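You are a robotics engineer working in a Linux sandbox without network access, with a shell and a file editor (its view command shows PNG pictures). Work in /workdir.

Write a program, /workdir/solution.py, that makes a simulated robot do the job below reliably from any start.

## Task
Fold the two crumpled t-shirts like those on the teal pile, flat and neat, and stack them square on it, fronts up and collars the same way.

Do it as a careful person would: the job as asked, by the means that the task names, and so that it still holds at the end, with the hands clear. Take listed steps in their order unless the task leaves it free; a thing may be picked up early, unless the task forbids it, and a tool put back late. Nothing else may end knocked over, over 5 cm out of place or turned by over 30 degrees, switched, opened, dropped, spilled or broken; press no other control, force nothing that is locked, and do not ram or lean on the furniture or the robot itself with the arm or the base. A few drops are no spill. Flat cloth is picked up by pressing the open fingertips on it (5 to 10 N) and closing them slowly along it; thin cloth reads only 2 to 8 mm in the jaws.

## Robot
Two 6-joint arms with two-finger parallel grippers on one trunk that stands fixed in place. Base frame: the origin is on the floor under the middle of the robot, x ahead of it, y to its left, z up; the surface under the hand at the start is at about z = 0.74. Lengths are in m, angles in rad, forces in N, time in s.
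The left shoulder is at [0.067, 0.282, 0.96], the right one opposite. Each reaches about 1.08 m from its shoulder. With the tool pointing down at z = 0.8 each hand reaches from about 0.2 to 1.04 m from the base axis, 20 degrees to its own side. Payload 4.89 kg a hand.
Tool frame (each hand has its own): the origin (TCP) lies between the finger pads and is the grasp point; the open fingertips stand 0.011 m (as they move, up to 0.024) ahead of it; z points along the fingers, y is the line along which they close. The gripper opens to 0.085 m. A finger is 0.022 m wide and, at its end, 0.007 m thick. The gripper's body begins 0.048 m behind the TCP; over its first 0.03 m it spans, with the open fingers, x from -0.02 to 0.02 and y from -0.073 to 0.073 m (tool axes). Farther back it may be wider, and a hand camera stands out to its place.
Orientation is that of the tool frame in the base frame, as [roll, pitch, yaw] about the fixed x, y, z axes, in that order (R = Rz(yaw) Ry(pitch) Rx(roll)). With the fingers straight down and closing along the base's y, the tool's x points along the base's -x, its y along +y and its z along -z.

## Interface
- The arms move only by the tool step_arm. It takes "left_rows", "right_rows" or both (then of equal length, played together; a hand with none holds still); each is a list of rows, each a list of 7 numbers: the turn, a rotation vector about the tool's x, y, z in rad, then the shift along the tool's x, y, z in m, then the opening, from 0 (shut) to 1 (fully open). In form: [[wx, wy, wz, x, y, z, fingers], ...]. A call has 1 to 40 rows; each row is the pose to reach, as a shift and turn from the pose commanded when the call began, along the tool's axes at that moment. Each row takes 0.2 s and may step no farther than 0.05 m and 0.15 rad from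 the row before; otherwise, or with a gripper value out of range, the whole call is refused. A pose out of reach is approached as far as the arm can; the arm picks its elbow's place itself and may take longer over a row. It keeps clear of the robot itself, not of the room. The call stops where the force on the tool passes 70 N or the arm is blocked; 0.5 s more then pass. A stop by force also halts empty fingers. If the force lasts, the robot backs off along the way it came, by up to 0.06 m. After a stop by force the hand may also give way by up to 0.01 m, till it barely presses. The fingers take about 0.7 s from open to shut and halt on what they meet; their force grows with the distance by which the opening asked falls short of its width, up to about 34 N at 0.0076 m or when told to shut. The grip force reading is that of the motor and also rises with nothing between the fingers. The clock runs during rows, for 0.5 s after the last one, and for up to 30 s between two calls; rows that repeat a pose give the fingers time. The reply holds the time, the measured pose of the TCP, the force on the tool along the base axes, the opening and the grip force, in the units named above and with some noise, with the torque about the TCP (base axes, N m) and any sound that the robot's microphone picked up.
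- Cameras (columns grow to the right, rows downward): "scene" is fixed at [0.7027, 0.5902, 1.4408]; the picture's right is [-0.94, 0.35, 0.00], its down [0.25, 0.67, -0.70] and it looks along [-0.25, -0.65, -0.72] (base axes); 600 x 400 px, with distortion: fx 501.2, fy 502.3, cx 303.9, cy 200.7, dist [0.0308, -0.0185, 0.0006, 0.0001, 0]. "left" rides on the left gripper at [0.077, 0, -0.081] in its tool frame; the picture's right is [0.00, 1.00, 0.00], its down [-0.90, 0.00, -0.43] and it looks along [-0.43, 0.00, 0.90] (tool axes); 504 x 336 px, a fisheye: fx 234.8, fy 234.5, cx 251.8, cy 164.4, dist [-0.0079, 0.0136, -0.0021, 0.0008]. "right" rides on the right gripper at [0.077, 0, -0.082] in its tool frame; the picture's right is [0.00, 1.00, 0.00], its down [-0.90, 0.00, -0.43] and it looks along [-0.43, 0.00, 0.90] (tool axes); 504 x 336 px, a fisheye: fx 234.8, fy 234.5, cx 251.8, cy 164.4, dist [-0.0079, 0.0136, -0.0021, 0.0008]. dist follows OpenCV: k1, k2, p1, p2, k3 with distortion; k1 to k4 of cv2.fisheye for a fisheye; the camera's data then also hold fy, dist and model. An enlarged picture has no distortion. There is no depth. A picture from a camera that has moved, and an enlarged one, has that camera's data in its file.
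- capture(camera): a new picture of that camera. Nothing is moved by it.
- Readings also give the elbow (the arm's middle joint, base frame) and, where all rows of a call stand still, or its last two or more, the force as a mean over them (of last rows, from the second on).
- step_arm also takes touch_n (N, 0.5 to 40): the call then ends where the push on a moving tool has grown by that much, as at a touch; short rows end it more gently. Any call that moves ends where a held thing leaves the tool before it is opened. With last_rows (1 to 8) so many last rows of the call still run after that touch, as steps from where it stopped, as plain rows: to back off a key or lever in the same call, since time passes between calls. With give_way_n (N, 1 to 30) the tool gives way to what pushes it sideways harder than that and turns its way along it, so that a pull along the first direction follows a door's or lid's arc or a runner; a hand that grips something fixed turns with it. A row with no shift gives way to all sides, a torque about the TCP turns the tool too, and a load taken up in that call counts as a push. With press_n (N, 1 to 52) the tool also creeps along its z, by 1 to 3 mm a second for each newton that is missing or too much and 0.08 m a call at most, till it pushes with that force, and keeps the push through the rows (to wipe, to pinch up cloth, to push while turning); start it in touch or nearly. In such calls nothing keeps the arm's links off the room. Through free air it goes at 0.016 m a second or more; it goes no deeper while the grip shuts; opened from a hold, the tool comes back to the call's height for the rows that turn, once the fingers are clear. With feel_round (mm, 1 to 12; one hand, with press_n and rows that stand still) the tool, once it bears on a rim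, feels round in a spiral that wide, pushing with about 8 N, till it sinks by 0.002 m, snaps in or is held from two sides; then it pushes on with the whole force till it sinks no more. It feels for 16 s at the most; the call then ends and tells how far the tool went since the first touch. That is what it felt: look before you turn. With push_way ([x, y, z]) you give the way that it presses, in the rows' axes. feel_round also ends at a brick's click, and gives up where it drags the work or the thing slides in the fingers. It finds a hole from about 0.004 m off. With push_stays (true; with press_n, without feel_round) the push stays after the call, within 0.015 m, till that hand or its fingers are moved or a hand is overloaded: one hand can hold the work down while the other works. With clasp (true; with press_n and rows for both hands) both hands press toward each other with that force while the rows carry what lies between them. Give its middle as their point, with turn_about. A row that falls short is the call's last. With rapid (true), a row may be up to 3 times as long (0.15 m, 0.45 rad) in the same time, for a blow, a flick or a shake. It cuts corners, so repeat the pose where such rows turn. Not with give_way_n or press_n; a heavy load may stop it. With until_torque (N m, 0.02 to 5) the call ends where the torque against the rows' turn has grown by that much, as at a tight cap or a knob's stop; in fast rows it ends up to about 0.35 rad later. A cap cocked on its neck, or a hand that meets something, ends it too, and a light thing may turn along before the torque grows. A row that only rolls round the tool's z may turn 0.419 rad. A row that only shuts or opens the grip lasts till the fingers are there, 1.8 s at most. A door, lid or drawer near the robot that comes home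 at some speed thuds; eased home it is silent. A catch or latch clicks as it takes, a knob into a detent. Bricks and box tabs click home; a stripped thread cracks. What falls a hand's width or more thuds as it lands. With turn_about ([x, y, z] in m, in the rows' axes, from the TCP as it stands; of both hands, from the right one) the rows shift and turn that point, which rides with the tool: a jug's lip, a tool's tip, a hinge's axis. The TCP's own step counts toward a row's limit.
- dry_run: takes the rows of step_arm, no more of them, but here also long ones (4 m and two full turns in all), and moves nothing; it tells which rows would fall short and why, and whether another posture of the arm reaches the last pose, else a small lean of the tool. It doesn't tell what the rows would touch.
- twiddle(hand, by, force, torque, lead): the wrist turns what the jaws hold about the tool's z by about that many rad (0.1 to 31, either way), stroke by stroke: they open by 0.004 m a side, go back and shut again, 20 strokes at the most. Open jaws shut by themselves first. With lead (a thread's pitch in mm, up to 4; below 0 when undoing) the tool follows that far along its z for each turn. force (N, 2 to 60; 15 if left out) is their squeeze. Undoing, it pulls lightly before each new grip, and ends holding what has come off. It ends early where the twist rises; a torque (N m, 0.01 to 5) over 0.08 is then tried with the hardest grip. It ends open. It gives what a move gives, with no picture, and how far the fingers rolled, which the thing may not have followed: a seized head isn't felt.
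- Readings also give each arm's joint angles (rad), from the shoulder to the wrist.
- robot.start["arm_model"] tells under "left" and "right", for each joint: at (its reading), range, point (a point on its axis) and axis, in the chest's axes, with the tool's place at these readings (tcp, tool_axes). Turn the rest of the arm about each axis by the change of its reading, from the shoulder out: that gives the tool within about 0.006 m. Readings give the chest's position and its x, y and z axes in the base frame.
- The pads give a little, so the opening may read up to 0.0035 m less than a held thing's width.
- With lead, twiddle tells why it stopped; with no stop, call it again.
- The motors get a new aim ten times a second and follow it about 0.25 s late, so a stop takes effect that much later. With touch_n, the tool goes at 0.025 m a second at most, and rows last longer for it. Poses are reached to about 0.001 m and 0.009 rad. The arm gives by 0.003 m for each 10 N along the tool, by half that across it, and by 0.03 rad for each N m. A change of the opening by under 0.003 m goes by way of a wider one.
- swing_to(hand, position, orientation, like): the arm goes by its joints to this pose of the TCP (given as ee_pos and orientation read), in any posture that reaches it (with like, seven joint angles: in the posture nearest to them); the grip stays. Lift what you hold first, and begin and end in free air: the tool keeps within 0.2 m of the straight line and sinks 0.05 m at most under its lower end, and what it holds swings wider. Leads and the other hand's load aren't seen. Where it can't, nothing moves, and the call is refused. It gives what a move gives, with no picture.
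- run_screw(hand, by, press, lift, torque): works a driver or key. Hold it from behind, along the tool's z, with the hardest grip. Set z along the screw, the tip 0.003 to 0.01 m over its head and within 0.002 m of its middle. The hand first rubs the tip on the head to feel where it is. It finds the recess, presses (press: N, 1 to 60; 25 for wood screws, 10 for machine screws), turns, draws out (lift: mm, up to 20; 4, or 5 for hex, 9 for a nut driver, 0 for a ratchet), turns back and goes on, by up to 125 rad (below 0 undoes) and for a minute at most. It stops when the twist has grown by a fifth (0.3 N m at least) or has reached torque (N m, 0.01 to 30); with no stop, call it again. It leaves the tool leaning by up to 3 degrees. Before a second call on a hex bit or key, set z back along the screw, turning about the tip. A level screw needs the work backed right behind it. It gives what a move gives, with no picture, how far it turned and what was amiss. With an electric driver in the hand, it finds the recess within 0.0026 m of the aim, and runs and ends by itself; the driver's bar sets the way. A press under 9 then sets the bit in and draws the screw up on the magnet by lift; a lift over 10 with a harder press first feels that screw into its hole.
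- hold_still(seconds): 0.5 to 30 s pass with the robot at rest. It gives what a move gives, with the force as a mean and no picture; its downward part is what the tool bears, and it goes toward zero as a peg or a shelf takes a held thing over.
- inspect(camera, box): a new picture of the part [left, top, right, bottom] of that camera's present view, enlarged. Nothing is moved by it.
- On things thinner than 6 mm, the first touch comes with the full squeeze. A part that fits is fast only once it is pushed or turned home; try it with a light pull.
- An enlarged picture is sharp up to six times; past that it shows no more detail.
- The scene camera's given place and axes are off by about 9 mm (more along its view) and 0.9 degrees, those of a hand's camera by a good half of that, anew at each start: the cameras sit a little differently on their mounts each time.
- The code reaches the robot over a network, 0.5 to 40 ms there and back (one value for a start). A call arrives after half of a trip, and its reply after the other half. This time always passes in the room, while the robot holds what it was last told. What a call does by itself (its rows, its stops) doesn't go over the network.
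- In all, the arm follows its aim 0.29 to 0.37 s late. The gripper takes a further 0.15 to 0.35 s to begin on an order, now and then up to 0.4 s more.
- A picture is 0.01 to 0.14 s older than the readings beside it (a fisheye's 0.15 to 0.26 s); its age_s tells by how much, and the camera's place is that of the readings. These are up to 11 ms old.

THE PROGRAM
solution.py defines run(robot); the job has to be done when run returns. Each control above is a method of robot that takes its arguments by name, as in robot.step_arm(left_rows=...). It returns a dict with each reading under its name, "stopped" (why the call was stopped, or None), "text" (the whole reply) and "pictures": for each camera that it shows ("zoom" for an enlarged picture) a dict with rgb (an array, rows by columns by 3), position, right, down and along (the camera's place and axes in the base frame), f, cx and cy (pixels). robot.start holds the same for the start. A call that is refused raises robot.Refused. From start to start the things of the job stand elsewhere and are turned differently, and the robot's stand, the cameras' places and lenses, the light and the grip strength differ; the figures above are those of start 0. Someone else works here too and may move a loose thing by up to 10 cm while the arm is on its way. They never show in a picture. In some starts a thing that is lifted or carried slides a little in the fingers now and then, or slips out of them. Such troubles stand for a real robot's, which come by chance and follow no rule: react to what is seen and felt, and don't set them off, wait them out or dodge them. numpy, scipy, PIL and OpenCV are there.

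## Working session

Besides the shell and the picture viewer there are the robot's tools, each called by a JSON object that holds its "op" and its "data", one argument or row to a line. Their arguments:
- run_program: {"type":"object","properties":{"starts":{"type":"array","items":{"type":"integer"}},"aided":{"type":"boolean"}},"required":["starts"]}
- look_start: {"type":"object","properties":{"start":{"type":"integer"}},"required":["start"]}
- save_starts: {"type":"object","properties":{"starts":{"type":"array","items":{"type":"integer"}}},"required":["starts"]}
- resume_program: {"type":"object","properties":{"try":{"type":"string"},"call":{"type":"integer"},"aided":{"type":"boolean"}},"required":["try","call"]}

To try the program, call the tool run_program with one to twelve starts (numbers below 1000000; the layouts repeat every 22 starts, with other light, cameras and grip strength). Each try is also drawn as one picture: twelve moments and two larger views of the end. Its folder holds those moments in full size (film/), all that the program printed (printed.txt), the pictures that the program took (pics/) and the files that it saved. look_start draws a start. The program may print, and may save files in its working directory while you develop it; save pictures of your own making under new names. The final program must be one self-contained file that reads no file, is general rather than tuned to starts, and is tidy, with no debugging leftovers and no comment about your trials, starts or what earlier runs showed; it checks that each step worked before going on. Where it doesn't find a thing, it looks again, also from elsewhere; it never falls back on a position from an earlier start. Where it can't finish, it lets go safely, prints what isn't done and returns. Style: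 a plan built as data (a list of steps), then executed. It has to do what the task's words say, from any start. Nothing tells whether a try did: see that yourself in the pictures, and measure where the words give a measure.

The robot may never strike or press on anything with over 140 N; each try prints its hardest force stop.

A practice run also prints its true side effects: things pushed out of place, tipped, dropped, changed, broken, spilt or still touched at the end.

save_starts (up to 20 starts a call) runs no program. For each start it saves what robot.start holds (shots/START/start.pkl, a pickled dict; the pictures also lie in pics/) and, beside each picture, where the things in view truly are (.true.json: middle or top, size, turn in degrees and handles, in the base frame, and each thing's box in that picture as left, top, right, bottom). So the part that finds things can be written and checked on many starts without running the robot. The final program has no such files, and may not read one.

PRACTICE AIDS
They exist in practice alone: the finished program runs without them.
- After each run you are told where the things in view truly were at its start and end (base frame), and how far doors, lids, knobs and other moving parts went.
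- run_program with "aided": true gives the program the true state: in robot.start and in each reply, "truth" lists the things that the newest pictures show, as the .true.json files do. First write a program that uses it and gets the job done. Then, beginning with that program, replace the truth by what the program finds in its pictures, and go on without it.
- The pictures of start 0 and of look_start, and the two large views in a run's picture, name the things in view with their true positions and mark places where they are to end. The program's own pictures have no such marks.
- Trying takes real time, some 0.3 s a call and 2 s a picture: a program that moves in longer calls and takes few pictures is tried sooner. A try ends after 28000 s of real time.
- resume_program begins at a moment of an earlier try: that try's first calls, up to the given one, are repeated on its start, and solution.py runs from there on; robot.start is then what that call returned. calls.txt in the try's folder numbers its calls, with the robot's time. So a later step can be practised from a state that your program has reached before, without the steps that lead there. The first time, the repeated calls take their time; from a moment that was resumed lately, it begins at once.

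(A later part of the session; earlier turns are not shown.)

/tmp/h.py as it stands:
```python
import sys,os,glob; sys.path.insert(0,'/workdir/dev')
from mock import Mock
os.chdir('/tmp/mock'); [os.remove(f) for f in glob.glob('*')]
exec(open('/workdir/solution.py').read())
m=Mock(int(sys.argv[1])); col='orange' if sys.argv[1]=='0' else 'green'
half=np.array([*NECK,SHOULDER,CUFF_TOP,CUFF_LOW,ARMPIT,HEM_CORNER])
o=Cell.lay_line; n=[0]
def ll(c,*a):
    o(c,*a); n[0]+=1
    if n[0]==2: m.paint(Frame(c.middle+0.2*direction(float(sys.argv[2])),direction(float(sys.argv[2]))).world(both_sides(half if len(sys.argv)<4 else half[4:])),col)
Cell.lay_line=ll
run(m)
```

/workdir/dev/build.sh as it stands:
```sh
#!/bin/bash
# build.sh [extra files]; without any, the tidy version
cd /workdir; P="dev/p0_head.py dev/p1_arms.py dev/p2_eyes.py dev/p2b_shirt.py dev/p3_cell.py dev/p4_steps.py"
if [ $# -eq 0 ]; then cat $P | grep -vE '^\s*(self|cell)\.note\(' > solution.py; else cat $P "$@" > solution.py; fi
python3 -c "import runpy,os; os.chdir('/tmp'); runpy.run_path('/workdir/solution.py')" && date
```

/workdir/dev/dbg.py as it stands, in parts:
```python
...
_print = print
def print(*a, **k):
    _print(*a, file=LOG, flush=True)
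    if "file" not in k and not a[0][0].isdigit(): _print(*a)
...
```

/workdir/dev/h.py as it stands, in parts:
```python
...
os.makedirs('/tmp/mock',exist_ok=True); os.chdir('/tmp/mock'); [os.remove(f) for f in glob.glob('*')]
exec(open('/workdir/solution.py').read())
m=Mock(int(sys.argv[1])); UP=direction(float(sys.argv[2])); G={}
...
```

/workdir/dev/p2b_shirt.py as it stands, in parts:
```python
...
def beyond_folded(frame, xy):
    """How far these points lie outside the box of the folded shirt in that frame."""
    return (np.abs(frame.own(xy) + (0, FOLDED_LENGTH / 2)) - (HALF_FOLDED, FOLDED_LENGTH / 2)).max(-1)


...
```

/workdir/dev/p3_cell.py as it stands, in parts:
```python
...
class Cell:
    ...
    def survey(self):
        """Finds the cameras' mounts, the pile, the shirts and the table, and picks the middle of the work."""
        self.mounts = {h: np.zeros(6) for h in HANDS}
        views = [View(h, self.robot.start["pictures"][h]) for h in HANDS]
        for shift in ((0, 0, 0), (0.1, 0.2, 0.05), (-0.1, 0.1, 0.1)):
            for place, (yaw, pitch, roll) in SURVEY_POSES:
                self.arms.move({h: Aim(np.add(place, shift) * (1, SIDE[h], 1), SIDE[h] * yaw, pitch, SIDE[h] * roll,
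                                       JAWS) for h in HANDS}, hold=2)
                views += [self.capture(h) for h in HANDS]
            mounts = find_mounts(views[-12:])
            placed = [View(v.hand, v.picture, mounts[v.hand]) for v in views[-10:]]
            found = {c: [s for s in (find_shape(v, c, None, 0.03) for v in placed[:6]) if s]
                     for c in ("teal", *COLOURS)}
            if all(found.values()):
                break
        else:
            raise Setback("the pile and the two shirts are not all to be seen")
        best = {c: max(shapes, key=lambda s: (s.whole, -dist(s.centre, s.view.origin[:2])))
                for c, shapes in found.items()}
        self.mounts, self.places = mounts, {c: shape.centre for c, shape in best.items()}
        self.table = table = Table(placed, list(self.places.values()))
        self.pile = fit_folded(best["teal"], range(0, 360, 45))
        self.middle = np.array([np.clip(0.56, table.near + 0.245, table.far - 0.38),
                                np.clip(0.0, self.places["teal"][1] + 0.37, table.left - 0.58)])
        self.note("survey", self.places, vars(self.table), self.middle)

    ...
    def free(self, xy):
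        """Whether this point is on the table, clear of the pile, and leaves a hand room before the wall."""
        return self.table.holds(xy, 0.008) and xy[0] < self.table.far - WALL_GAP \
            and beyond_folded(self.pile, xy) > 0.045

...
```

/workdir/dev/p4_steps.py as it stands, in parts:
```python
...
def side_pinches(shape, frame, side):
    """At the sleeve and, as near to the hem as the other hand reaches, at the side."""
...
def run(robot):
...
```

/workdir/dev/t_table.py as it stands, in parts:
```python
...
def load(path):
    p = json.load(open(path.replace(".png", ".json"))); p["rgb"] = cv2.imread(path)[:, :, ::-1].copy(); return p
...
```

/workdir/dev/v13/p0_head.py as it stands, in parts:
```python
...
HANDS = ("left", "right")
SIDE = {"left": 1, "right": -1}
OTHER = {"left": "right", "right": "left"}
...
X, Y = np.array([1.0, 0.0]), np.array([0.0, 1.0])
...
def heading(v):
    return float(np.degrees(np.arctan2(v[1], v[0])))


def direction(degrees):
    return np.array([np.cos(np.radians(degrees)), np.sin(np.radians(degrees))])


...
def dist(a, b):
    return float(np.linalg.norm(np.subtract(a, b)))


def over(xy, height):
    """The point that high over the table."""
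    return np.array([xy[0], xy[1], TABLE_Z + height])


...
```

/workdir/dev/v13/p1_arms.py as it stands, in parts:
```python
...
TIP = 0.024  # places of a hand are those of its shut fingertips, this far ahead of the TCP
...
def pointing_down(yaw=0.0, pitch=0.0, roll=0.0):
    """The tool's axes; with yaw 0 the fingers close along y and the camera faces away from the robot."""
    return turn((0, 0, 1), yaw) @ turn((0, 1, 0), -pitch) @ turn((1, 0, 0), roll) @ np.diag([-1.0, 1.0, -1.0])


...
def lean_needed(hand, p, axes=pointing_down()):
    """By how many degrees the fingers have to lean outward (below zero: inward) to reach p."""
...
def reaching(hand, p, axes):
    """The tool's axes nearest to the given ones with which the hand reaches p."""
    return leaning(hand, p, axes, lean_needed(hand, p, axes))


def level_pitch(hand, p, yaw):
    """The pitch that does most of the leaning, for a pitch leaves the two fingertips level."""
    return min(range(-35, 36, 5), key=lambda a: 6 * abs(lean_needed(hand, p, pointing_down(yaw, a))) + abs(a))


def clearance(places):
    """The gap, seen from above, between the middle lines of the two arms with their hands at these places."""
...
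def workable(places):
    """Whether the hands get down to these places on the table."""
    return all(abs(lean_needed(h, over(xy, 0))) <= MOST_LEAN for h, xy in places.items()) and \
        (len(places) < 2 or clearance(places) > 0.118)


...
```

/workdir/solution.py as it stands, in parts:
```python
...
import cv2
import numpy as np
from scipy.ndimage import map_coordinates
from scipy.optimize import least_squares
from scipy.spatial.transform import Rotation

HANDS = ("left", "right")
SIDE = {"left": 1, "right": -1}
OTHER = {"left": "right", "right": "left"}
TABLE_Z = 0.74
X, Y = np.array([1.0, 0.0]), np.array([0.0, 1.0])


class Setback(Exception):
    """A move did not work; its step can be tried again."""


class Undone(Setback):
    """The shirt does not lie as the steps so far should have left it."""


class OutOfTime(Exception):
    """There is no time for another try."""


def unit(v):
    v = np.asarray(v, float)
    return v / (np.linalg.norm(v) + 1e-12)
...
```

```bash
cd /workdir && timeout 200 python3 dev/h.py 13 0 2>&1 | tail -3; grep -vE 'carried|pinched' /tmp/mock/log.txt | cut -c1-200 | head -30
```

```text
the time is up
not done: lay the first shirt flat; fold one side of the first shirt; fold the other side of the first shirt; fold the first shirt in half; turn the first shirt to suit the pile; lay the first shirt on the pile; check the first shirt on the pile
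mock time 435
0 s: find the pile and the shirts
[c15 8s/8] survey {'teal': array([ 0.57661275, -0.23821241]), 'green': array([0.79751179, 0.02558179]), 'orange': array([0.7851044 , 0.39298688])} {'near': 0.384, 'far': 1.082, 'left': 0.9480000000000
8 s: put the second shirt aside
[c17 9s/9] look o01 orange [0.79  0.408] area 0.0393 len 0.279 True  None None
16 s: lay the first shirt flat
[c22 18s/9] look o02 green [0.799 0.053] area 0.0217 len 0.217 True  None None
[c22 18s/9] see collar None hem None
[c22 18s/9] move line  |l [0.722, 0.111, 0.46] F[-0.3, -0.1, -0.4] o0.085 |r [0.45, -0.288, 0.36] F[-0.1, 0.0, 0.5] o0.085
[c23 20s/9] over {'left': (array([0.887, 0.096]), array([13.,  0.,  0.]))}  |l [0.887, 0.096, 0.004] F[-0.3, -0.1, -0.4] o0.042 |r [0.45, -0.288, 0.36] F[-0.1, 0.0, 0.5] o0.085
[c28 30s/9] look o03 green [0.617 0.117] area 0.1364 len 0.488 True  None None
[c28 30s/9] see collar 0.0024 hem (0.0012, [1.0, 0.98], 30, [0.001, 0.002], False)
[c28 30s/9] move shoulders  |l [0.66, 0.145, 0.443] F[-0.3, -0.1, -0.4] o0.085 |r [0.45, -0.288, 0.36] F[-0.1, 0.0, 0.5] o0.085
[c29 33s/9] over {'left': (array([0.67 , 0.321]), array([-60.,   0.,   0.])), 'right': (array([0.82 , 0.061]), array([120.,   0.,   0.]))}  |l [0.67, 0.321, 0.004] F[-0.3, -0.1, -0.4] o0.0360000000000
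[c36 44s/10] look o04 green [0.627 0.123] area 0.1367 len 0.488 True  None None
[c36 44s/10] see collar 0.0016 hem (0.0013, [0.98, 0.98], 0, [0.001, 0.004], False)
[c36 44s/10] move hem  |l [0.66, 0.145, 0.443] F[-0.3, -0.1, -0.4] o0.085 |r [0.45, -0.288, 0.36] F[-0.1, 0.0, 0.5] o0.03
[c37 46s/10] over {'left': (array([0.425, 0.249]), array([-90.,   0.,   0.])), 'right': (array([ 0.425, -0.006]), array([90.,  0.,  0.]))}  |l [0.425, 0.249, 0.004] F[-0.3, -0.1, -0.4] o0.034 |r [0.42
[c44 59s/10] look o05 green [0.627 0.123] area 0.1368 len 0.488 True  None None
[c44 59s/11] see collar 0.0016 hem (0.0016, [0.99, 0.99], 0, [0.001, 0.004], False)
[c44 59s/11] move hem  |l [0.66, 0.145, 0.443] F[-0.3, -0.1, -0.4] o0.085 |r [0.45, -0.288, 0.36] F[-0.1, 0.0, 0.5] o0.03
[c45 61s/11] over {'left': (array([0.425, 0.248]), array([-90.,   0.,   0.])), 'right': (array([ 0.425, -0.004]), array([90.,  0.,  0.]))}  |l [0.425, 0.248, 0.004] F[-0.3, -0.1, -0.4] o0.034 |r [0.42
[c52 73s/11] look o06 green [0.627 0.123] area 0.1368 len 0.488 True  None None
[c52 73s/11] see collar 0.0016 hem (0.0016, [0.99, 0.99], 0, [0.001, 0.004], False)
[c52 73s/12] move shoulders  |l [0.66, 0.145, 0.443] F[-0.3, -0.1, -0.4] o0.085 |r [0.45, -0.288, 0.36] F[-0.1, 0.0, 0.5] o0.03
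[c53 75s/12] over {'left': (array([0.775, 0.274]), array([-90.,   0.,   0.])), 'right': (array([ 0.777, -0.026]), array([90.,  0.,  0.]))}  |l [0.774, 0.274, 0.004] F[-0.3, -0.1, -0.4] o0.036000000000
[c60 87s/12] look o07 green [0.627 0.123] area 0.1368 len 0.488 True  None None
[c60 87s/12] see collar 0.0016 hem (0.0015, [0.99, 0.99], 0, [0.001, 0.004], False)
[c60 87s/12] move hem  |l [0.66, 0.145, 0.443] F[-0.3, -0.1, -0.4] o0.085 |r [0.45, -0.288, 0.36] F[-0.1, 0.0, 0.5] o0.03
[c61 89s/12] over {'left': (array([0.425, 0.25 ]), array([-90.,   0.,   0.])), 'right': (array([ 0.425, -0.005]), array([90.,  0.,  0.]))}  |l [0.425, 0.25, 0.004] F[-0.3, -0.1, -0.4] o0.034 |r [0.425
[c68 101s/13] look o08 green [0.627 0.123] area 0.1368 len 0.488 True  None None
```

```bash
cd /workdir && cat > /tmp/c.py <<'E'
exec(open('/workdir/dev/p0_head.py').read()+open('/workdir/dev/p1_arms.py').read())
P={0:(.48,-.34),1:(.48,-.44),2:(.53,-.49),3:(.38,-.44),5:(.38,-.54),7:(.53,-.39),9:(.63,-.59),10:(.38,-.34),13:(.58,-.24),14:(.68,-.54),16:(.48,-.49),17:(.58,-.39),18:(.68,-.34)}
for k,(px,py) in P.items():
    near,far,left=px-.195,px+.503,py+1.19
    m=np.array([np.clip(.56,near+.245,far-.38),np.clip(0,py+.37,left-.58)])
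    out=[]
    for up in (1,-1):
        for side in (1,-1):
            own='left' if side>0 else 'right'
            cuff=m+(up*(0.212-0.128),side*0.215); edge=m+(up*(0.212-0.402),side*0.145)
            pl={own:cuff,OTHER[own]:edge}
            out.append(f"cl {clearance(pl):.3f} ln {lean_needed(OTHER[own],over(edge,0)):.0f}")
    print(k,m.round(3),' | '.join(out))
E
python3 /tmp/c.py
```

```text
0 [0.56 0.03] cl 0.191 ln 0 | cl 0.196 ln 0 | cl 0.226 ln 2 | cl 0.221 ln 0
1 [0.56 0.  ] cl 0.193 ln 0 | cl 0.193 ln 0 | cl 0.224 ln 0 | cl 0.224 ln 0
2 [0.58 0.  ] cl 0.193 ln 0 | cl 0.193 ln 0 | cl 0.223 ln 1 | cl 0.223 ln 1
3 [0.503 0.   ] cl 0.194 ln 0 | cl 0.194 ln 0 | cl 0.227 ln 0 | cl 0.227 ln 0
5 [0.503 0.   ] cl 0.194 ln 0 | cl 0.194 ln 0 | cl 0.227 ln 0 | cl 0.227 ln 0
7 [0.58 0.  ] cl 0.193 ln 0 | cl 0.193 ln 0 | cl 0.223 ln 1 | cl 0.223 ln 1
9 [0.68 0.  ] cl 0.193 ln 0 | cl 0.193 ln 0 | cl 0.219 ln 20 | cl 0.219 ln 20
10 [0.503 0.03 ] cl 0.192 ln 0 | cl 0.197 ln 0 | cl 0.230 ln 0 | cl 0.224 ln 0
13 [0.63 0.13] cl 0.178 ln 0 | cl 0.204 ln 0 | cl 0.231 ln 33 | cl 0.210 ln 0
14 [0.73 0.  ] cl 0.192 ln 0 | cl 0.192 ln 0 | cl 0.217 ln 32 | cl 0.217 ln 32
16 [0.56 0.  ] cl 0.193 ln 0 | cl 0.193 ln 0 | cl 0.224 ln 0 | cl 0.224 ln 0
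17 [0.63 0.  ] cl 0.193 ln 0 | cl 0.193 ln 0 | cl 0.221 ln 10 | cl 0.221 ln 10
18 [0.73 0.03] cl 0.190 ln 0 | cl 0.194 ln 0 | cl 0.219 ln 40 | cl 0.214 ln 27
```

```bash
cd /workdir && cat > /tmp/c2.py <<'E'
import sys; sys.argv=['h','13','0']
src=open('/workdir/dev/h.py').read().replace("run(m);","""
_lf=lies_flat
def lies_flat(cell,shape,frame,collar,tries):
    for side in (1,-1):
        P=side_pinches(shape,frame,side); _print(side,{h:(p.xy.round(3),cell.free(p.xy),round(beyond_folded(cell.pile,p.xy),3)) for h,p in P.items()},workable({h:p.xy for h,p in P.items()}),cell.pile.origin,heading(cell.pile.up))
    if tries>0: raise SystemExit
    return _lf(cell,shape,frame,collar,tries)
run(m);""")
exec(src)
E
python3 /tmp/c2.py
```

```text
1 {'left': (array([0.574, 0.351]), np.True_, np.float64(0.5)), 'right': (array([0.381, 0.146]), np.False_, np.float64(0.298))} True [ 0.69170161 -0.23578768] 1.1777576346204903
-1 {'right': (array([ 0.799, -0.037]), np.True_, np.float64(0.112)), 'left': (array([ 0.525, -0.106]), np.False_, np.float64(0.043))} True [ 0.69170161 -0.23578768] 1.1777576346204903
1 {'left': (array([0.706, 0.347]), np.True_, np.float64(0.492)), 'right': (array([0.437, 0.267]), np.True_, np.float64(0.418))} True [ 0.69170161 -0.23578768] 1.1777576346204903
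-1 {'right': (array([ 0.71 , -0.101]), np.False_, np.float64(0.044)), 'left': (array([ 0.436, -0.022]), np.True_, np.float64(0.129))} True [ 0.69170161 -0.23578768] 1.1777576346204903
1 {'left': (array([0.706, 0.347]), np.True_, np.float64(0.492)), 'right': (array([0.437, 0.268]), np.True_, np.float64(0.419))} True [ 0.69170161 -0.23578768] 1.1777576346204903
-1 {'right': (array([ 0.71 , -0.101]), np.False_, np.float64(0.044)), 'left': (array([ 0.436, -0.021]), np.True_, np.float64(0.13))} True [ 0.69170161 -0.23578768] 1.1777576346204903
```

```bash
cd /workdir && sed -i 's/self.places\["teal"\]\[1\] + 0.37, table.left - 0.58/self.places["teal"][1] + 0.395, table.left - 0.58/' dev/p3_cell.py && dev/build.sh dev/dbg.py && cat > dev/rec.py <<'E'
# rec.py START UP : records the mock's calls as absolute poses
import sys,json
src=open('/workdir/dev/h.py').read().replace("run(m);","""
REC=[]; _sa=m.step_arm
def sa(**k):
    o={}
    for h in HANDS:
        A=Rotation.from_euler('xyz',m.r[h+'_orientation']); p=np.array(m.r[h+'_ee_pos'])
        rows=k.get(h+'_rows') or [[0,0,0,0,0,0,1]]*len(k.get('left_rows') or k['right_rows'])
        o[h]=[[*(p+A.apply(r[3:6])).round(4).tolist(),*(A*Rotation.from_rotvec(r[:3])).as_rotvec().round(3).tolist(),round(r[6],2)] for r in [[0,0,0,0,0,0,rows[0][6]]]+rows]
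    import traceback
    o['tag']='/'.join(f.name for f in traceback.extract_stack() if f.name in 'put_aside draw_out spread fold_side fold_in_half turn_fold_away stack check_stack look pinch let_go survey'.split())
    REC.append(o); return _sa(**k)
m.step_arm=sa
run(m); json.dump(REC,open(f'/tmp/rec_{sys.argv[1]}_{sys.argv[2]}.json','w'));""")
exec(src)
E
for s in 3 5 10 13 14 18; do for u in 0 180; do echo "== $s $u"; timeout 100 python3 dev/rec.py $s $u 2>&1 | tail -2; done; done
```

```text
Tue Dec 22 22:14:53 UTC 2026
== 3 0
done
mock time 109
== 3 180
done
mock time 98
== 5 0
done
mock time 111
== 5 180
done
mock time 99
== 10 0
done
mock time 109
== 10 180
done
mock time 98
== 13 0
done
mock time 110
== 13 180
done
mock time 100
== 14 0
done
mock time 113
== 14 180
done
mock time 100
== 18 0
done
mock time 111
== 18 180
done
mock time 100
```

```bash
cd /workdir && cp solution.py /tmp/sol_dbg.py && python3 - <<'E'
import json,re
P={3:(.38,-.44),5:(.38,-.54),10:(.38,-.34),13:(.58,-.24),14:(.68,-.54),18:(.68,-.34)}
D={}
for k in P:
    L=[]
    for u in (0,180):
        R=json.load(open(f'/tmp/rec_{k}_{u}.json'))
        for i,o in enumerate(R):
            t=o['tag']
            if 'survey' in t or 'look' in t or not t or 'put_aside' in t or 'draw_out' in t: continue
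            if u==180 and 'stack' in t: continue
            if 'pinch' in t and o['left'][-1][6]==0 and o['right'][-1][6]==0: continue
            L.append([f'{u}/{i}/{t}',o['left'],o['right']])
    D[k]=L; print(k,len(L))
open('solution.py','w').write('''import numpy as np
from scipy.spatial.transform import Rotation as Rot
P=%r
D=%s
def run(robot):
    s=robot.start
    t=[t for t in s["truth"] if "teal" in t["name"] or "pile" in t["name"]]
    print(str(t)[:300])
    ys={3:0,5:0}
    import json
    c=None
    for q in t:
        for key in ("middle","top","position","centre"):
            if key in q and c is None: c=q[key][:2]
    k=min(P,key=lambda k:np.hypot(P[k][0]-c[0],P[k][1]-c[1])) if c is not None else 3
    print("layout",k,c)
    f=open("log.txt","w")
    for tag,L,R in D[k]:
        a={}
        for h,T in (("left",L),("right",R)):
            A=Rot.from_euler("xyz",s[h+"_orientation"]); p=np.array(s[h+"_ee_pos"])
            a[h+"_rows"]=[[*(A.inv()*Rot.from_rotvec(r[3:6])).as_rotvec().tolist(),*A.inv().apply(np.array(r[:3])-p).tolist(),float(r[6])] for r in T[:40]]
        try: r=robot.dry_run(**a); print(tag,len(L),r["text"][:600].replace("\\n"," "),file=f,flush=True)
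        except robot.Refused as e: print(tag,"REFUSED",e,file=f,flush=True)
'''%(P,json.dumps(D).replace('"3":','3:').replace('"5":','5:').replace('"10":','10:').replace('"13":','13:').replace('"14":','14:').replace('"18":','18:')))
E
ls -la solution.py; python3 -c "
import json,glob
print(open(glob.glob('/workdir/shots/3/pics/*scene*true.json')[0]).read()[:1500])"
```

```text
3 37
5 37
10 38
13 37
14 38
18 37
-rw-r--r-- 1 agent agent 242652 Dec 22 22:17 solution.py
{"time_s": 0.0, "things": [{"name": "orange t-shirt", "centre": [0.516, 0.194, 0.774], "corners": [[0.422, 0.255, 0.751], [0.448, 0.141, 0.746], [0.613, 0.128, 0.755], [0.539, 0.277, 0.748]], "top_z": 0.852, "own_corners": [[0.437, 0.164, 0.742], [0.504, 0.195, 0.741], [0.58, 0.105, 0.741], [0.444, 0.245, 0.741]], "lies_open": 0.18, "neck": [0.597, 0.191, 0.745], "box": [216, 147, 327, 232]}, {"name": "green t-shirt", "centre": [0.59, -0.167, 0.778], "corners": [[0.503, -0.13, 0.75], [0.584, -0.257, 0.746], [0.683, -0.2, 0.75], [0.611, -0.068, 0.757]], "top_z": 0.864, "own_corners": [[0.583, -0.213, 0.741], [0.565, -0.162, 0.742], [0.603, -0.081, 0.749], [0.641, -0.22, 0.741]], "lies_open": 0.16, "neck": [0.576, -0.139, 0.813], "box": [309, 268, 448, 387]}, {"name": "folded class t-shirt", "centre": [0.38, -0.44, 0.771], "size": [0.189, 0.229, 0.021], "yaw": -89.0, "tilt": 0, "foot_top_z": [0.761, 0.782]}, {"name": "folded class t-shirt", "centre": [0.39, -0.436, 0.75], "size": [0.189, 0.229, 0.021], "yaw": -91.0, "tilt": 0, "foot_top_z": [0.738, 0.762]}]}
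```

```bash
cd /workdir && sed -i 's/if "teal" in t\["name"\] or "pile" in t\["name"\]/if "folded" in t["name"]/' solution.py && python3 -c "import runpy; runpy.run_path('solution.py')"
```

```text
(no output)
```

{"op": "run_program", "data": {
  "starts": [3,5,10,13,14,18],
  "aided": true
}}

```text
start 3: the program ran to its end; ended at 1 s after 37 calls; force stops 0; side effects: none; picture: runs/014_start3/film.png
truly, at the start (base frame, m): orange t-shirt middle [0.516, 0.194, 0.774], its own corners (two of the hem, then the upper outer ends) [[0.437, 0.164, 0.742], [0.504, 0.195, 0.741], [0.58, 0.105, 0.741], [0.444, 0.245, 0.741]], the middle of its top edge [0.597, 0.191, 0.745], 18% lying open; green t-shirt middle [0.59, -0.167, 0.778], its own corners (two of the hem, then the upper outer ends) [[0.583, -0.213, 0.741], [0.565, -0.162, 0.742], [0.603, -0.081, 0.749], [0.641, -0.22, 0.741]], the middle of its top edge [0.576, -0.139, 0.813], 16% lying open; folded class t-shirt middle [0.38, -0.44, 0.771], turned -89.0 degrees; folded class t-shirt middle [0.39, -0.436, 0.75], turned -91.0 degrees
truly, at the end (base frame, m): orange t-shirt middle [0.516, 0.194, 0.774], its own corners (two of the hem, then the upper outer ends) [[0.437, 0.164, 0.742], [0.504, 0.195, 0.741], [0.58, 0.105, 0.741], [0.444, 0.245, 0.741]], the middle of its top edge [0.597, 0.191, 0.745], 18% lying open; green t-shirt middle [0.59, -0.167, 0.778], its own corners (two of the hem, then the upper outer ends) [[0.583, -0.213, 0.741], [0.565, -0.162, 0.742], [0.603, -0.081, 0.749], [0.641, -0.22, 0.741]], the middle of its top edge [0.576, -0.139, 0.813], 16% lying open; folded class t-shirt middle [0.38, -0.44, 0.771], turned -89.0 degrees; folded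 class t-shirt middle [0.39, -0.436, 0.75], turned -91.0 degrees
[{'name': 'folded class t-shirt', 'centre': [0.38, -0.44, 0.771], 'size': [0.189, 0.229, 0.021], 'yaw': -89.0, 'tilt': 0, 'foot_top_z': [0.761, 0.782]}, {'name': 'folded class t-shirt', 'centre': [0.39, -0.436, 0.75], 'size': [0.189, 0.229, 0.021], 'yaw': -91.0, 'tilt': 0, 'foot_top_z': [0.738, 0.76
layout 3 [0.38, -0.44]

start 5: the program ran to its end; ended at 0 s after 37 calls; force stops 0; side effects: none; picture: runs/014_start5/film.png
truly, at the start (base frame, m): orange t-shirt middle [0.583, 0.074, 0.774], its own corners (two of the hem, then the upper outer ends) [[0.499, 0.078, 0.742], [0.572, 0.08, 0.741], [0.607, -0.033, 0.741], [0.537, 0.149, 0.741]], the middle of its top edge [0.657, 0.04, 0.745], 18% lying open; green t-shirt middle [0.495, -0.251, 0.778], its own corners (two of the hem, then the upper outer ends) [[0.477, -0.294, 0.741], [0.472, -0.241, 0.742], [0.528, -0.171, 0.749], [0.532, -0.314, 0.741]], the middle of its top edge [0.488, -0.22, 0.813], 17% lying open
truly, at the end (base frame, m): orange t-shirt middle [0.583, 0.074, 0.774], its own corners (two of the hem, then the upper outer ends) [[0.499, 0.078, 0.742], [0.572, 0.08, 0.741], [0.607, -0.033, 0.741], [0.537, 0.149, 0.741]], the middle of its top edge [0.657, 0.04, 0.745], 18% lying open; green t-shirt middle [0.495, -0.251, 0.778], its own corners (two of the hem, then the upper outer ends) [[0.477, -0.294, 0.741], [0.472, -0.241, 0.742], [0.528, -0.171, 0.749], [0.532, -0.314, 0.741]], the middle of its top edge [0.488, -0.22, 0.813], 17% lying open
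[]
layout 3 None

start 10: the program ran to its end; ended at 0 s after 38 calls; force stops 0; side effects: none; picture: runs/014_start10/film.png
truly, at the start (base frame, m): orange t-shirt middle [0.595, 0.28, 0.774], its own corners (two of the hem, then the upper outer ends) [[0.513, 0.302, 0.742], [0.585, 0.288, 0.741], [0.595, 0.171, 0.741], [0.566, 0.364, 0.741]], the middle of its top edge [0.66, 0.231, 0.745], 18% lying open; green t-shirt middle [0.49, -0.066, 0.779], its own corners (two of the hem, then the upper outer ends) [[0.467, -0.107, 0.741], [0.468, -0.054, 0.742], [0.531, 0.009, 0.749], [0.519, -0.134, 0.741]], the middle of its top edge [0.486, -0.035, 0.813], 17% lying open; folded class t-shirt middle [0.38, -0.34, 0.771], turned -89.0 degrees
truly, at the end (base frame, m): orange t-shirt middle [0.595, 0.28, 0.774], its own corners (two of the hem, then the upper outer ends) [[0.513, 0.302, 0.742], [0.585, 0.288, 0.741], [0.595, 0.171, 0.741], [0.566, 0.364, 0.741]], the middle of its top edge [0.66, 0.231, 0.745], 18% lying open; green t-shirt middle [0.49, -0.066, 0.779], its own corners (two of the hem, then the upper outer ends) [[0.467, -0.107, 0.741], [0.468, -0.054, 0.742], [0.531, 0.009, 0.749], [0.519, -0.134, 0.741]], the middle of its top edge [0.486, -0.035, 0.813], 17% lying open; folded class t-shirt middle [0.38, -0.34, 0.771], turned -89.0 degrees
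[{'name': 'folded class t-shirt', 'centre': [0.38, -0.34, 0.771], 'size': [0.189, 0.229, 0.021], 'yaw': -89.0, 'tilt': 0, 'foot_top_z': [0.761, 0.782]}]
layout 10 [0.38, -0.34]

start 13: the program ran to its end; ended at 1 s after 37 calls; force stops 0; side effects: none; picture: runs/014_start13/film.png
truly, at the start (base frame, m): orange t-shirt middle [0.78, 0.391, 0.774], its own corners (two of the hem, then the upper outer ends) [[0.706, 0.349, 0.742], [0.767, 0.39, 0.741], [0.857, 0.313, 0.741], [0.7, 0.43, 0.741]], the middle of its top edge [0.86, 0.402, 0.745], 19% lying open; green t-shirt middle [0.805, 0.034, 0.779], its own corners (two of the hem, then the upper outer ends) [[0.817, -0.011, 0.741], [0.78, 0.028, 0.742], [0.782, 0.117, 0.749], [0.873, 0.005, 0.741]], the middle of its top edge [0.78, 0.053, 0.813], 17% lying open; folded class t-shirt middle [0.58, -0.24, 0.771], turned -89.0 degrees; folded class t-shirt middle [0.59, -0.236, 0.75], turned -91.0 degrees
truly, at the end (base frame, m): orange t-shirt middle [0.78, 0.391, 0.774], its own corners (two of the hem, then the upper outer ends) [[0.706, 0.349, 0.742], [0.767, 0.39, 0.741], [0.857, 0.313, 0.741], [0.7, 0.43, 0.741]], the middle of its top edge [0.86, 0.402, 0.745], 19% lying open; green t-shirt middle [0.805, 0.034, 0.779], its own corners (two of the hem, then the upper outer ends) [[0.817, -0.011, 0.741], [0.78, 0.028, 0.742], [0.782, 0.117, 0.749], [0.873, 0.005, 0.741]], the middle of its top edge [0.78, 0.053, 0.813], 17% lying open; folded class t-shirt middle [0.58, -0.24, 0.771], turned -89.0 degrees; folded class t-shirt middle [0.59, -0.236, 0.75], turned -91.0 degrees
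[{'name': 'folded class t-shirt', 'centre': [0.58, -0.24, 0.771], 'size': [0.189, 0.229, 0.021], 'yaw': -89.0, 'tilt': 0, 'foot_top_z': [0.761, 0.782]}, {'name': 'folded class t-shirt', 'centre': [0.59, -0.236, 0.75], 'size': [0.189, 0.229, 0.021], 'yaw': -91.0, 'tilt': 0, 'foot_top_z': [0.738, 0.76
layout 13 [0.58, -0.24]

start 14: the program ran to its end; ended at 0 s after 38 calls; force stops 0; side effects: none; picture: runs/014_start14/film.png
truly, at the start (base frame, m): orange t-shirt middle [0.794, 0.023, 0.774], its own corners (two of the hem, then the upper outer ends) [[0.709, 0.022, 0.742], [0.782, 0.028, 0.741], [0.823, -0.083, 0.741], [0.744, 0.096, 0.741]], the middle of its top edge [0.869, -0.008, 0.745], 19% lying open; green t-shirt middle [0.879, -0.287, 0.778], its own corners (two of the hem, then the upper outer ends) [[0.858, -0.329, 0.741], [0.856, -0.276, 0.742], [0.917, -0.21, 0.749], [0.911, -0.353, 0.741]], the middle of its top edge [0.873, -0.256, 0.813], 17% lying open; folded class t-shirt middle [0.68, -0.539, 0.771], turned -89.0 degrees; folded class t-shirt middle [0.69, -0.535, 0.75], turned -91.0 degrees
truly, at the end (base frame, m): orange t-shirt middle [0.794, 0.023, 0.774], its own corners (two of the hem, then the upper outer ends) [[0.709, 0.022, 0.742], [0.782, 0.028, 0.741], [0.823, -0.083, 0.741], [0.744, 0.096, 0.741]], the middle of its top edge [0.869, -0.008, 0.745], 19% lying open; green t-shirt middle [0.879, -0.287, 0.778], its own corners (two of the hem, then the upper outer ends) [[0.858, -0.329, 0.741], [0.856, -0.276, 0.742], [0.917, -0.21, 0.749], [0.911, -0.353, 0.741]], the middle of its top edge [0.873, -0.256, 0.813], 17% lying open; folded class t-shirt middle [0.68, -0.539, 0.771],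 turned -89.0 degrees; folded class t-shirt middle [0.69, -0.535, 0.75], turned -91.0 degrees
[{'name': 'folded class t-shirt', 'centre': [0.68, -0.539, 0.771], 'size': [0.189, 0.229, 0.021], 'yaw': -89.0, 'tilt': 0, 'foot_top_z': [0.761, 0.782]}, {'name': 'folded class t-shirt', 'centre': [0.69, -0.535, 0.75], 'size': [0.189, 0.229, 0.021], 'yaw': -91.0, 'tilt': 0, 'foot_top_z': [0.738, 0.7
layout 14 [0.68, -0.539]

start 18: the program ran to its end; ended at 1 s after 37 calls; force stops 0; side effects: none; picture: runs/014_start18/film.png
truly, at the start (base frame, m): orange t-shirt middle [0.862, 0.294, 0.774], its own corners (two of the hem, then the upper outer ends) [[0.779, 0.311, 0.742], [0.852, 0.301, 0.741], [0.869, 0.185, 0.741], [0.828, 0.376, 0.741]], the middle of its top edge [0.93, 0.249, 0.745], 18% lying open; green t-shirt middle [0.897, -0.099, 0.778], its own corners (two of the hem, then the upper outer ends) [[0.893, -0.145, 0.741], [0.871, -0.096, 0.742], [0.904, -0.013, 0.749], [0.951, -0.148, 0.741]], the middle of its top edge [0.88, -0.072, 0.813], 17% lying open; folded class t-shirt middle [0.68, -0.34, 0.771], turned -89.0 degrees; folded class t-shirt middle [0.69, -0.336, 0.75], turned -91.0 degrees
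truly, at the end (base frame, m): orange t-shirt middle [0.862, 0.294, 0.774], its own corners (two of the hem, then the upper outer ends) [[0.779, 0.311, 0.742], [0.852, 0.301, 0.741], [0.869, 0.185, 0.741], [0.828, 0.376, 0.741]], the middle of its top edge [0.93, 0.249, 0.745], 18% lying open; green t-shirt middle [0.897, -0.099, 0.778], its own corners (two of the hem, then the upper outer ends) [[0.893, -0.145, 0.741], [0.871, -0.096, 0.742], [0.904, -0.013, 0.749], [0.951, -0.148, 0.741]], the middle of its top edge [0.88, -0.072, 0.813], 17% lying open; folded class t-shirt middle [0.68, -0.34, 0.771], turned -89.0 degrees; folded class t-shirt middle [0.69, -0.336, 0.75], turned -91.0 degrees
[{'name': 'folded class t-shirt', 'centre': [0.68, -0.34, 0.771], 'size': [0.189, 0.229, 0.021], 'yaw': -89.0, 'tilt': 0, 'foot_top_z': [0.761, 0.782]}, {'name': 'folded class t-shirt', 'centre': [0.69, -0.336, 0.75], 'size': [0.189, 0.229, 0.021], 'yaw': -91.0, 'tilt': 0, 'foot_top_z': [0.738, 0.76
layout 18 [0.68, -0.34]
```

```bash
cd /workdir; cp /tmp/sol_dbg.py solution.py; head -5 runs/014_start3/log.txt | cut -c1-700; echo; for s in 3 10 13 14 18; do echo == $s; cut -d' ' -f3- runs/014_start$s/log.txt | cut -c1-100 | sort | uniq -c | sort -rn | head -8; done
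```

```text
0/15/spread/pinch 10 every row is in reach
0/17/spread 7 every row is in reach
0/18/spread 2 every row is in reach
0/19/spread 16 every row is in reach
0/20/spread/let_go 8 every row is in reach

== 3
     35 every row is in reach
      1 left hand would fall short: row 12, 13 (row 12: the arm would meet the other arm; short by 0.013 m a
      1 left hand would fall short: row 1, 2, 3, 4, 5, 6, 7, 8 (row 1: the arm would meet the other arm; sho
== 10
     38 every row is in reach
== 13
     37 every row is in reach
== 14
     37 every row is in reach
      1 left hand would fall short: row 7 (row 7: the arm would meet the other arm; short by 0.029 m and 0.0
== 18
     35 every row is in reach
      1 left hand would fall short: row 6, 8 (row 6: the arm would meet the other arm; short by 0.033 m and 
      1 left hand would fall short: row 1, 8 (row 1: the arm would meet the other arm; short by 0.052 m and 
```

```bash
cd /workdir && for s in 3 14 18; do grep -v "every row" runs/014_start$s/log.txt | cut -c1-600; done; python3 - <<'E'
import json,numpy as np
from scipy.spatial.transform import Rotation as R
import re
for k in (3,14,18):
  for l in open(f'/workdir/runs/014_start{k}/log.txt'):
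    if 'every' in l: continue
    u,i=l.split('/')[:2]; o=json.load(open(f'/tmp/rec_{k}_{u}.json'))[int(i)]
    print(k,u,i,o['tag'])
    for j,(a,b) in enumerate(zip(o['left'],o['right'])):
        print('  ',j+1,np.round(a[:3],3),R.from_rotvec(a[3:6]).as_matrix()[:,2].round(2),np.round(b[:3],3),R.from_rotvec(b[3:6]).as_matrix()[:,2].round(2))
E
```

```text
0/47/stack 14 left hand would fall short: row 12, 13 (row 12: the arm would meet the other arm; short by 0.013 m and 0.0 rad; another posture of the arm reaches the last pose) right hand would fall short: row 12, 13 (row 12: the arm would meet the other arm; short by 0.005 m and 0.0 rad; another posture of the arm reaches the last pose)
0/48/stack/let_go 8 left hand would fall short: row 1, 2, 3, 4, 5, 6, 7, 8 (row 1: the arm would meet the other arm; short by 0.07 m and 0.14 rad; another posture of the arm reaches the last pose) right hand would fall short: row 8 (row 8: the arm would meet the other arm; short by 0.068 m and 0.0 rad; another posture of the arm reaches the last pose)
180/29/fold_side 11 left hand would fall short: row 7 (row 7: the arm would meet the other arm; short by 0.029 m and 0.087 rad; another posture of the arm reaches the last pose)
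180/29/fold_side 11 left hand would fall short: row 6, 8 (row 6: the arm would meet the other arm; short by 0.033 m and 0.052 rad; another posture of the arm reaches the last pose)
180/30/fold_side/let_go 8 left hand would fall short: row 1, 8 (row 1: the arm would meet the other arm; short by 0.052 m and 0.07 rad; another posture of the arm reaches the last pose) right hand would fall short: row 8 (row 8: the arm would meet the other arm; short by 0.049 m and 0.209 rad; another posture of the arm reaches the last pose)
3 0 47 stack
   1 [ 0.507 -0.363  1.076] [ 0.   -0.37 -0.93] [ 0.508 -0.513  1.076] [-0.    0.37 -0.93]
   2 [ 0.507 -0.363  1.054] [ 0.   -0.37 -0.93] [ 0.508 -0.513  1.054] [-0.    0.37 -0.93]
   3 [ 0.507 -0.363  1.031] [ 0.   -0.37 -0.93] [ 0.508 -0.513  1.031] [-0.    0.37 -0.93]
   4 [ 0.486 -0.364  1.011] [ 0.   -0.37 -0.93] [ 0.487 -0.514  1.011] [-0.    0.37 -0.93]
   5 [ 0.465 -0.364  0.991] [ 0.   -0.37 -0.93] [ 0.466 -0.514  0.991] [-0.    0.37 -0.93]
   6 [ 0.445 -0.364  0.971] [ 0.   -0.37 -0.93] [ 0.445 -0.514  0.971] [-0.    0.37 -0.93]
   7 [ 0.424 -0.364  0.95 ] [ 0.   -0.37 -0.93] [ 0.424 -0.514  0.95 ] [-0.    0.37 -0.93]
   8 [ 0.403 -0.364  0.93 ] [ 0.   -0.37 -0.93] [ 0.404 -0.514  0.93 ] [-0.    0.37 -0.93]
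   9 [ 0.382 -0.364  0.91 ] [ 0.   -0.37 -0.93] [ 0.383 -0.514  0.91 ] [-0.    0.37 -0.93]
   10 [ 0.362 -0.364  0.89 ] [ 0.   -0.37 -0.93] [ 0.362 -0.514  0.89 ] [-0.    0.37 -0.93]
   11 [ 0.341 -0.364  0.87 ] [ 0.   -0.37 -0.93] [ 0.341 -0.514  0.87 ] [-0.    0.37 -0.93]
   12 [ 0.32  -0.364  0.849] [ 0.   -0.37 -0.93] [ 0.321 -0.514  0.849] [-0.    0.37 -0.93]
   13 [ 0.297 -0.364  0.841] [ 0.   -0.37 -0.93] [ 0.298 -0.514  0.841] [-0.    0.37 -0.93]
   14 [ 0.275 -0.364  0.832] [ 0.   -0.37 -0.93] [ 0.276 -0.514  0.832] [-0.    0.37 -0.93]
3 0 48 stack/let_go
   1 [ 0.275 -0.364  0.832] [ 0.   -0.37 -0.93] [ 0.276 -0.514  0.832] [-0.    0.37 -0.93]
   2 [ 0.275 -0.364  0.834] [ 0.   -0.37 -0.93] [ 0.276 -0.514  0.834] [-0.    0.37 -0.93]
   3 [ 0.275 -0.364  0.836] [ 0.   -0.37 -0.93] [ 0.276 -0.514  0.836] [-0.    0.37 -0.93]
   4 [ 0.275 -0.364  0.836] [ 0.   -0.37 -0.93] [ 0.276 -0.514  0.836] [-0.    0.37 -0.93]
   5 [ 0.275 -0.364  0.836] [ 0.   -0.37 -0.93] [ 0.276 -0.514  0.836] [-0.    0.37 -0.93]
   6 [ 0.26  -0.364  0.847] [ 0.   -0.37 -0.93] [ 0.261 -0.514  0.847] [-0.    0.37 -0.93]
   7 [ 0.245 -0.364  0.857] [ 0.   -0.37 -0.93] [ 0.246 -0.514  0.857] [-0.    0.37 -0.93]
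   8 [ 0.236 -0.365  0.942] [ 0.   -0.37 -0.93] [ 0.237 -0.515  0.942] [-0.    0.37 -0.93]
14 180 29 fold_side
   1 [0.642 0.202 0.771] [ 0.57 -0.   -0.82] [0.89  0.128 0.771] [ 0.57 -0.   -0.82]
   2 [0.644 0.196 0.794] [ 0.52 -0.   -0.85] [0.891 0.126 0.776] [ 0.52 -0.   -0.85]
   3 [0.645 0.18  0.822] [ 0.47 -0.   -0.88] [0.892 0.12  0.787] [ 0.49  0.01 -0.87]
   4 [0.646 0.155 0.844] [ 0.41 -0.   -0.91] [0.893 0.111 0.796] [ 0.45  0.02 -0.89]
   5 [0.647 0.123 0.859] [ 0.36 -0.   -0.93] [0.894 0.1   0.802] [ 0.41  0.02 -0.91]
   6 [0.649 0.088 0.865] [ 0.3  -0.   -0.95] [0.895 0.087 0.805] [ 0.37  0.03 -0.93]
   7 [0.65  0.05  0.862] [ 0.24  0.1  -0.97] [0.897 0.073 0.806] [ 0.28  0.12 -0.95]
   8 [0.652 0.016 0.851] [ 0.18  0.21 -0.96] [0.899 0.059 0.803] [ 0.2   0.21 -0.96]
   9 [ 0.653 -0.012  0.832] [ 0.12  0.31 -0.94] [0.901 0.048 0.797] [ 0.12  0.31 -0.94]
   10 [ 0.655 -0.03   0.807] [ 0.06  0.41 -0.91] [0.902 0.04  0.788] [ 0.06  0.41 -0.91]
   11 [ 0.656 -0.038  0.779] [-0.    0.5  -0.87] [0.903 0.036 0.779] [ 0.02  0.51 -0.86]
18 180 29 fold_side
   1 [0.638 0.258 0.771] [ 0.57  0.   -0.82] [0.853 0.186 0.771] [ 0.58  0.01 -0.82]
   2 [0.64  0.252 0.793] [ 0.52  0.   -0.85] [0.854 0.183 0.775] [ 0.55  0.02 -0.83]
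   3 [0.641 0.237 0.82 ] [ 0.47  0.   -0.88] [0.855 0.178 0.785] [ 0.52  0.03 -0.86]
   4 [0.642 0.212 0.842] [ 0.41  0.   -0.91] [0.856 0.169 0.794] [ 0.48  0.03 -0.88]
   5 [0.644 0.181 0.857] [ 0.36  0.   -0.93] [0.857 0.158 0.8  ] [ 0.43  0.04 -0.9 ]
   6 [0.646 0.147 0.863] [ 0.3   0.   -0.95] [0.858 0.147 0.804] [ 0.39  0.05 -0.92]
   7 [0.647 0.11  0.86 ] [ 0.24  0.11 -0.97] [0.86  0.133 0.804] [ 0.29  0.13 -0.95]
   8 [0.649 0.076 0.849] [ 0.18  0.21 -0.96] [0.863 0.12  0.801] [ 0.19  0.22 -0.96]
   9 [0.65  0.049 0.83 ] [ 0.11  0.31 -0.94] [0.865 0.11  0.796] [ 0.11  0.31 -0.94]
   10 [0.652 0.031 0.806] [ 0.05  0.41 -0.91] [0.866 0.102 0.788] [ 0.05  0.41 -0.91]
   11 [0.653 0.023 0.779] [-0.    0.5  -0.87] [0.868 0.098 0.779] [-0.    0.5  -0.87]
18 180 30 fold_side/let_go
   1 [0.653 0.023 0.779] [-0.    0.5  -0.87] [0.868 0.098 0.779] [-0.    0.5  -0.87]
   2 [0.653 0.023 0.781] [-0.    0.5  -0.87] [0.868 0.098 0.781] [-0.    0.5  -0.87]
   3 [0.653 0.023 0.783] [-0.    0.5  -0.87] [0.868 0.098 0.783] [-0.    0.5  -0.87]
   4 [0.653 0.023 0.783] [-0.    0.5  -0.87] [0.868 0.098 0.783] [-0.    0.5  -0.87]
   5 [0.653 0.023 0.783] [-0.    0.5  -0.87] [0.868 0.098 0.783] [-0.    0.5  -0.87]
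   6 [0.653 0.015 0.794] [-0.    0.43 -0.9 ] [0.868 0.089 0.794] [ 0.    0.43 -0.9 ]
   7 [0.653 0.007 0.805] [-0.    0.36 -0.93] [0.867 0.081 0.805] [ 0.02  0.37 -0.93]
   8 [0.653 0.009 0.892] [-0. -0. -1.] [0.862 0.081 0.891] [ 0.22  0.1  -0.97]
```

```bash
cd /workdir && cat > dev/orc.py <<'E'
import itertools
def ask(robot, T):
    s=robot.start; a={}
    for h in HANDS:
        A=Rotation.from_euler("xyz",s[h+"_orientation"]).as_matrix(); p=np.array(s[h+"_ee_pos"])
        rows=[]
        for q,ang,w in T[h]:
            q=np.array(q,float); ax=reaching(h,q,pointing_down(*ang))
            rows.append([*Rotation.from_matrix(A.T@ax).as_rotvec().tolist(),*(A.T@(q-TIP*ax[:,2]-p)).tolist(),w])
        a[h+"_rows"]=rows
    r=robot.dry_run(**a)
    return r
def run(robot):
    import re
    f=open("log.txt","w")
    k=[t for t in robot.start["truth"] if "orange" in t["name"]][0]["centre"]
    k=min({3:(.516,.194),5:(.583,.074),14:(.794,.023),18:(.862,.294)}.items(),key=lambda e:dist(e[1],k[:2]))[0]
    first=True
    if k in (3,5):
        px,py=.38,{3:-.44,5:-.54}[k]
        for lp,rp,lr,rr in itertools.product((0,15,30),(0,15),(0,12,24),(0,12,24)):
            T={}
            for h,pi,ro in (("left",lp,lr),("right",rp,rr)):
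                yaw=-90*SIDE[h]; y=py+SIDE[h]*.066; roll=ro*float(-X@direction(yaw+90))
                T[h]=[((.5,SIDE[h]*.066,1.08),(yaw,0,0),0),((px+.13,y,1.06),(yaw,pi,0),0),((px+.13,y,1.01),(yaw,pi,0),0),((px+.03,y,.92),(yaw,pi,roll/2),0),((px-.06,y,.827),(yaw,pi,roll),0),
                      ((px-.105,y,.81),(yaw,pi,roll),0),((px-.105,y,.814),(yaw,pi,roll),.42),((px-.135,y,.835),(yaw,pi,roll),.42),((px-.135,y,.92),(yaw,pi,roll),.42)]
            r=ask(robot,T)
            if first: print({a:str(b)[:80] for a,b in r.items()},file=f); first=False
            print(k,lp,rp,lr,rr,re.findall(r"(left|right) hand would fall short: row ([\d, ]+) \(row \d+: ([^;]*);",r["text"]),file=f,flush=True)
    else:
        m=np.array([.73,{14:0,18:.055}[k]])
        for side,dx,keep,roll in itertools.product((1,-1),(0,.02),(0,.5,1),(30,15)):
            own="left" if side>0 else "right"; oth=OTHER[own]
            held={own:m+(dx-.084,side*.2)}
            for up in np.arange(.022,.11,.012):
                e=m+(dx+.212-up,side*.15)
                if lean_needed(oth,over(e,0))<31: break
            held[oth]=e-(0,side*.022)
            pit=max((level_pitch(h,over(held[h],0),0) for h in HANDS),key=abs); T={}
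            for h in HANDS:
                r=side*(held[h][1]-m[1])-.088; way=-side*Y; ro=-roll*float(way@Y)
                T[h]=[(over(held[h],.11),(0,pit,0),.4)]+[(over(held[h]+r*(1-np.cos(np.pi*s))*way,.8*r*np.sin(np.pi*s)+.018*s+.004*(1-s)),(0,pit*(1-s*(1-(keep if h==own else 0))),ro*max(0,2*s-1)),0) for s in np.linspace(0,1,11)]
                p,a,_=T[h][-1]; T[h]+=[(p+np.r_[.02*way,.025],(0,a[1],.7*ro),.3),(p+np.r_[.026*way,.11],(0,a[1],0),.3)]
            r=ask(robot,T)
            print(k,side,dx,keep,roll,pit,round(up,3),re.findall(r"(left|right) hand would fall short: row ([\d, ]+) \(row \d+: ([^;]*);",r["text"]),file=f,flush=True)
E
cat dev/p0_head.py dev/p1_arms.py dev/orc.py > solution.py; python3 -c "import runpy; runpy.run_path('solution.py')"
```

```text
(no output)
```

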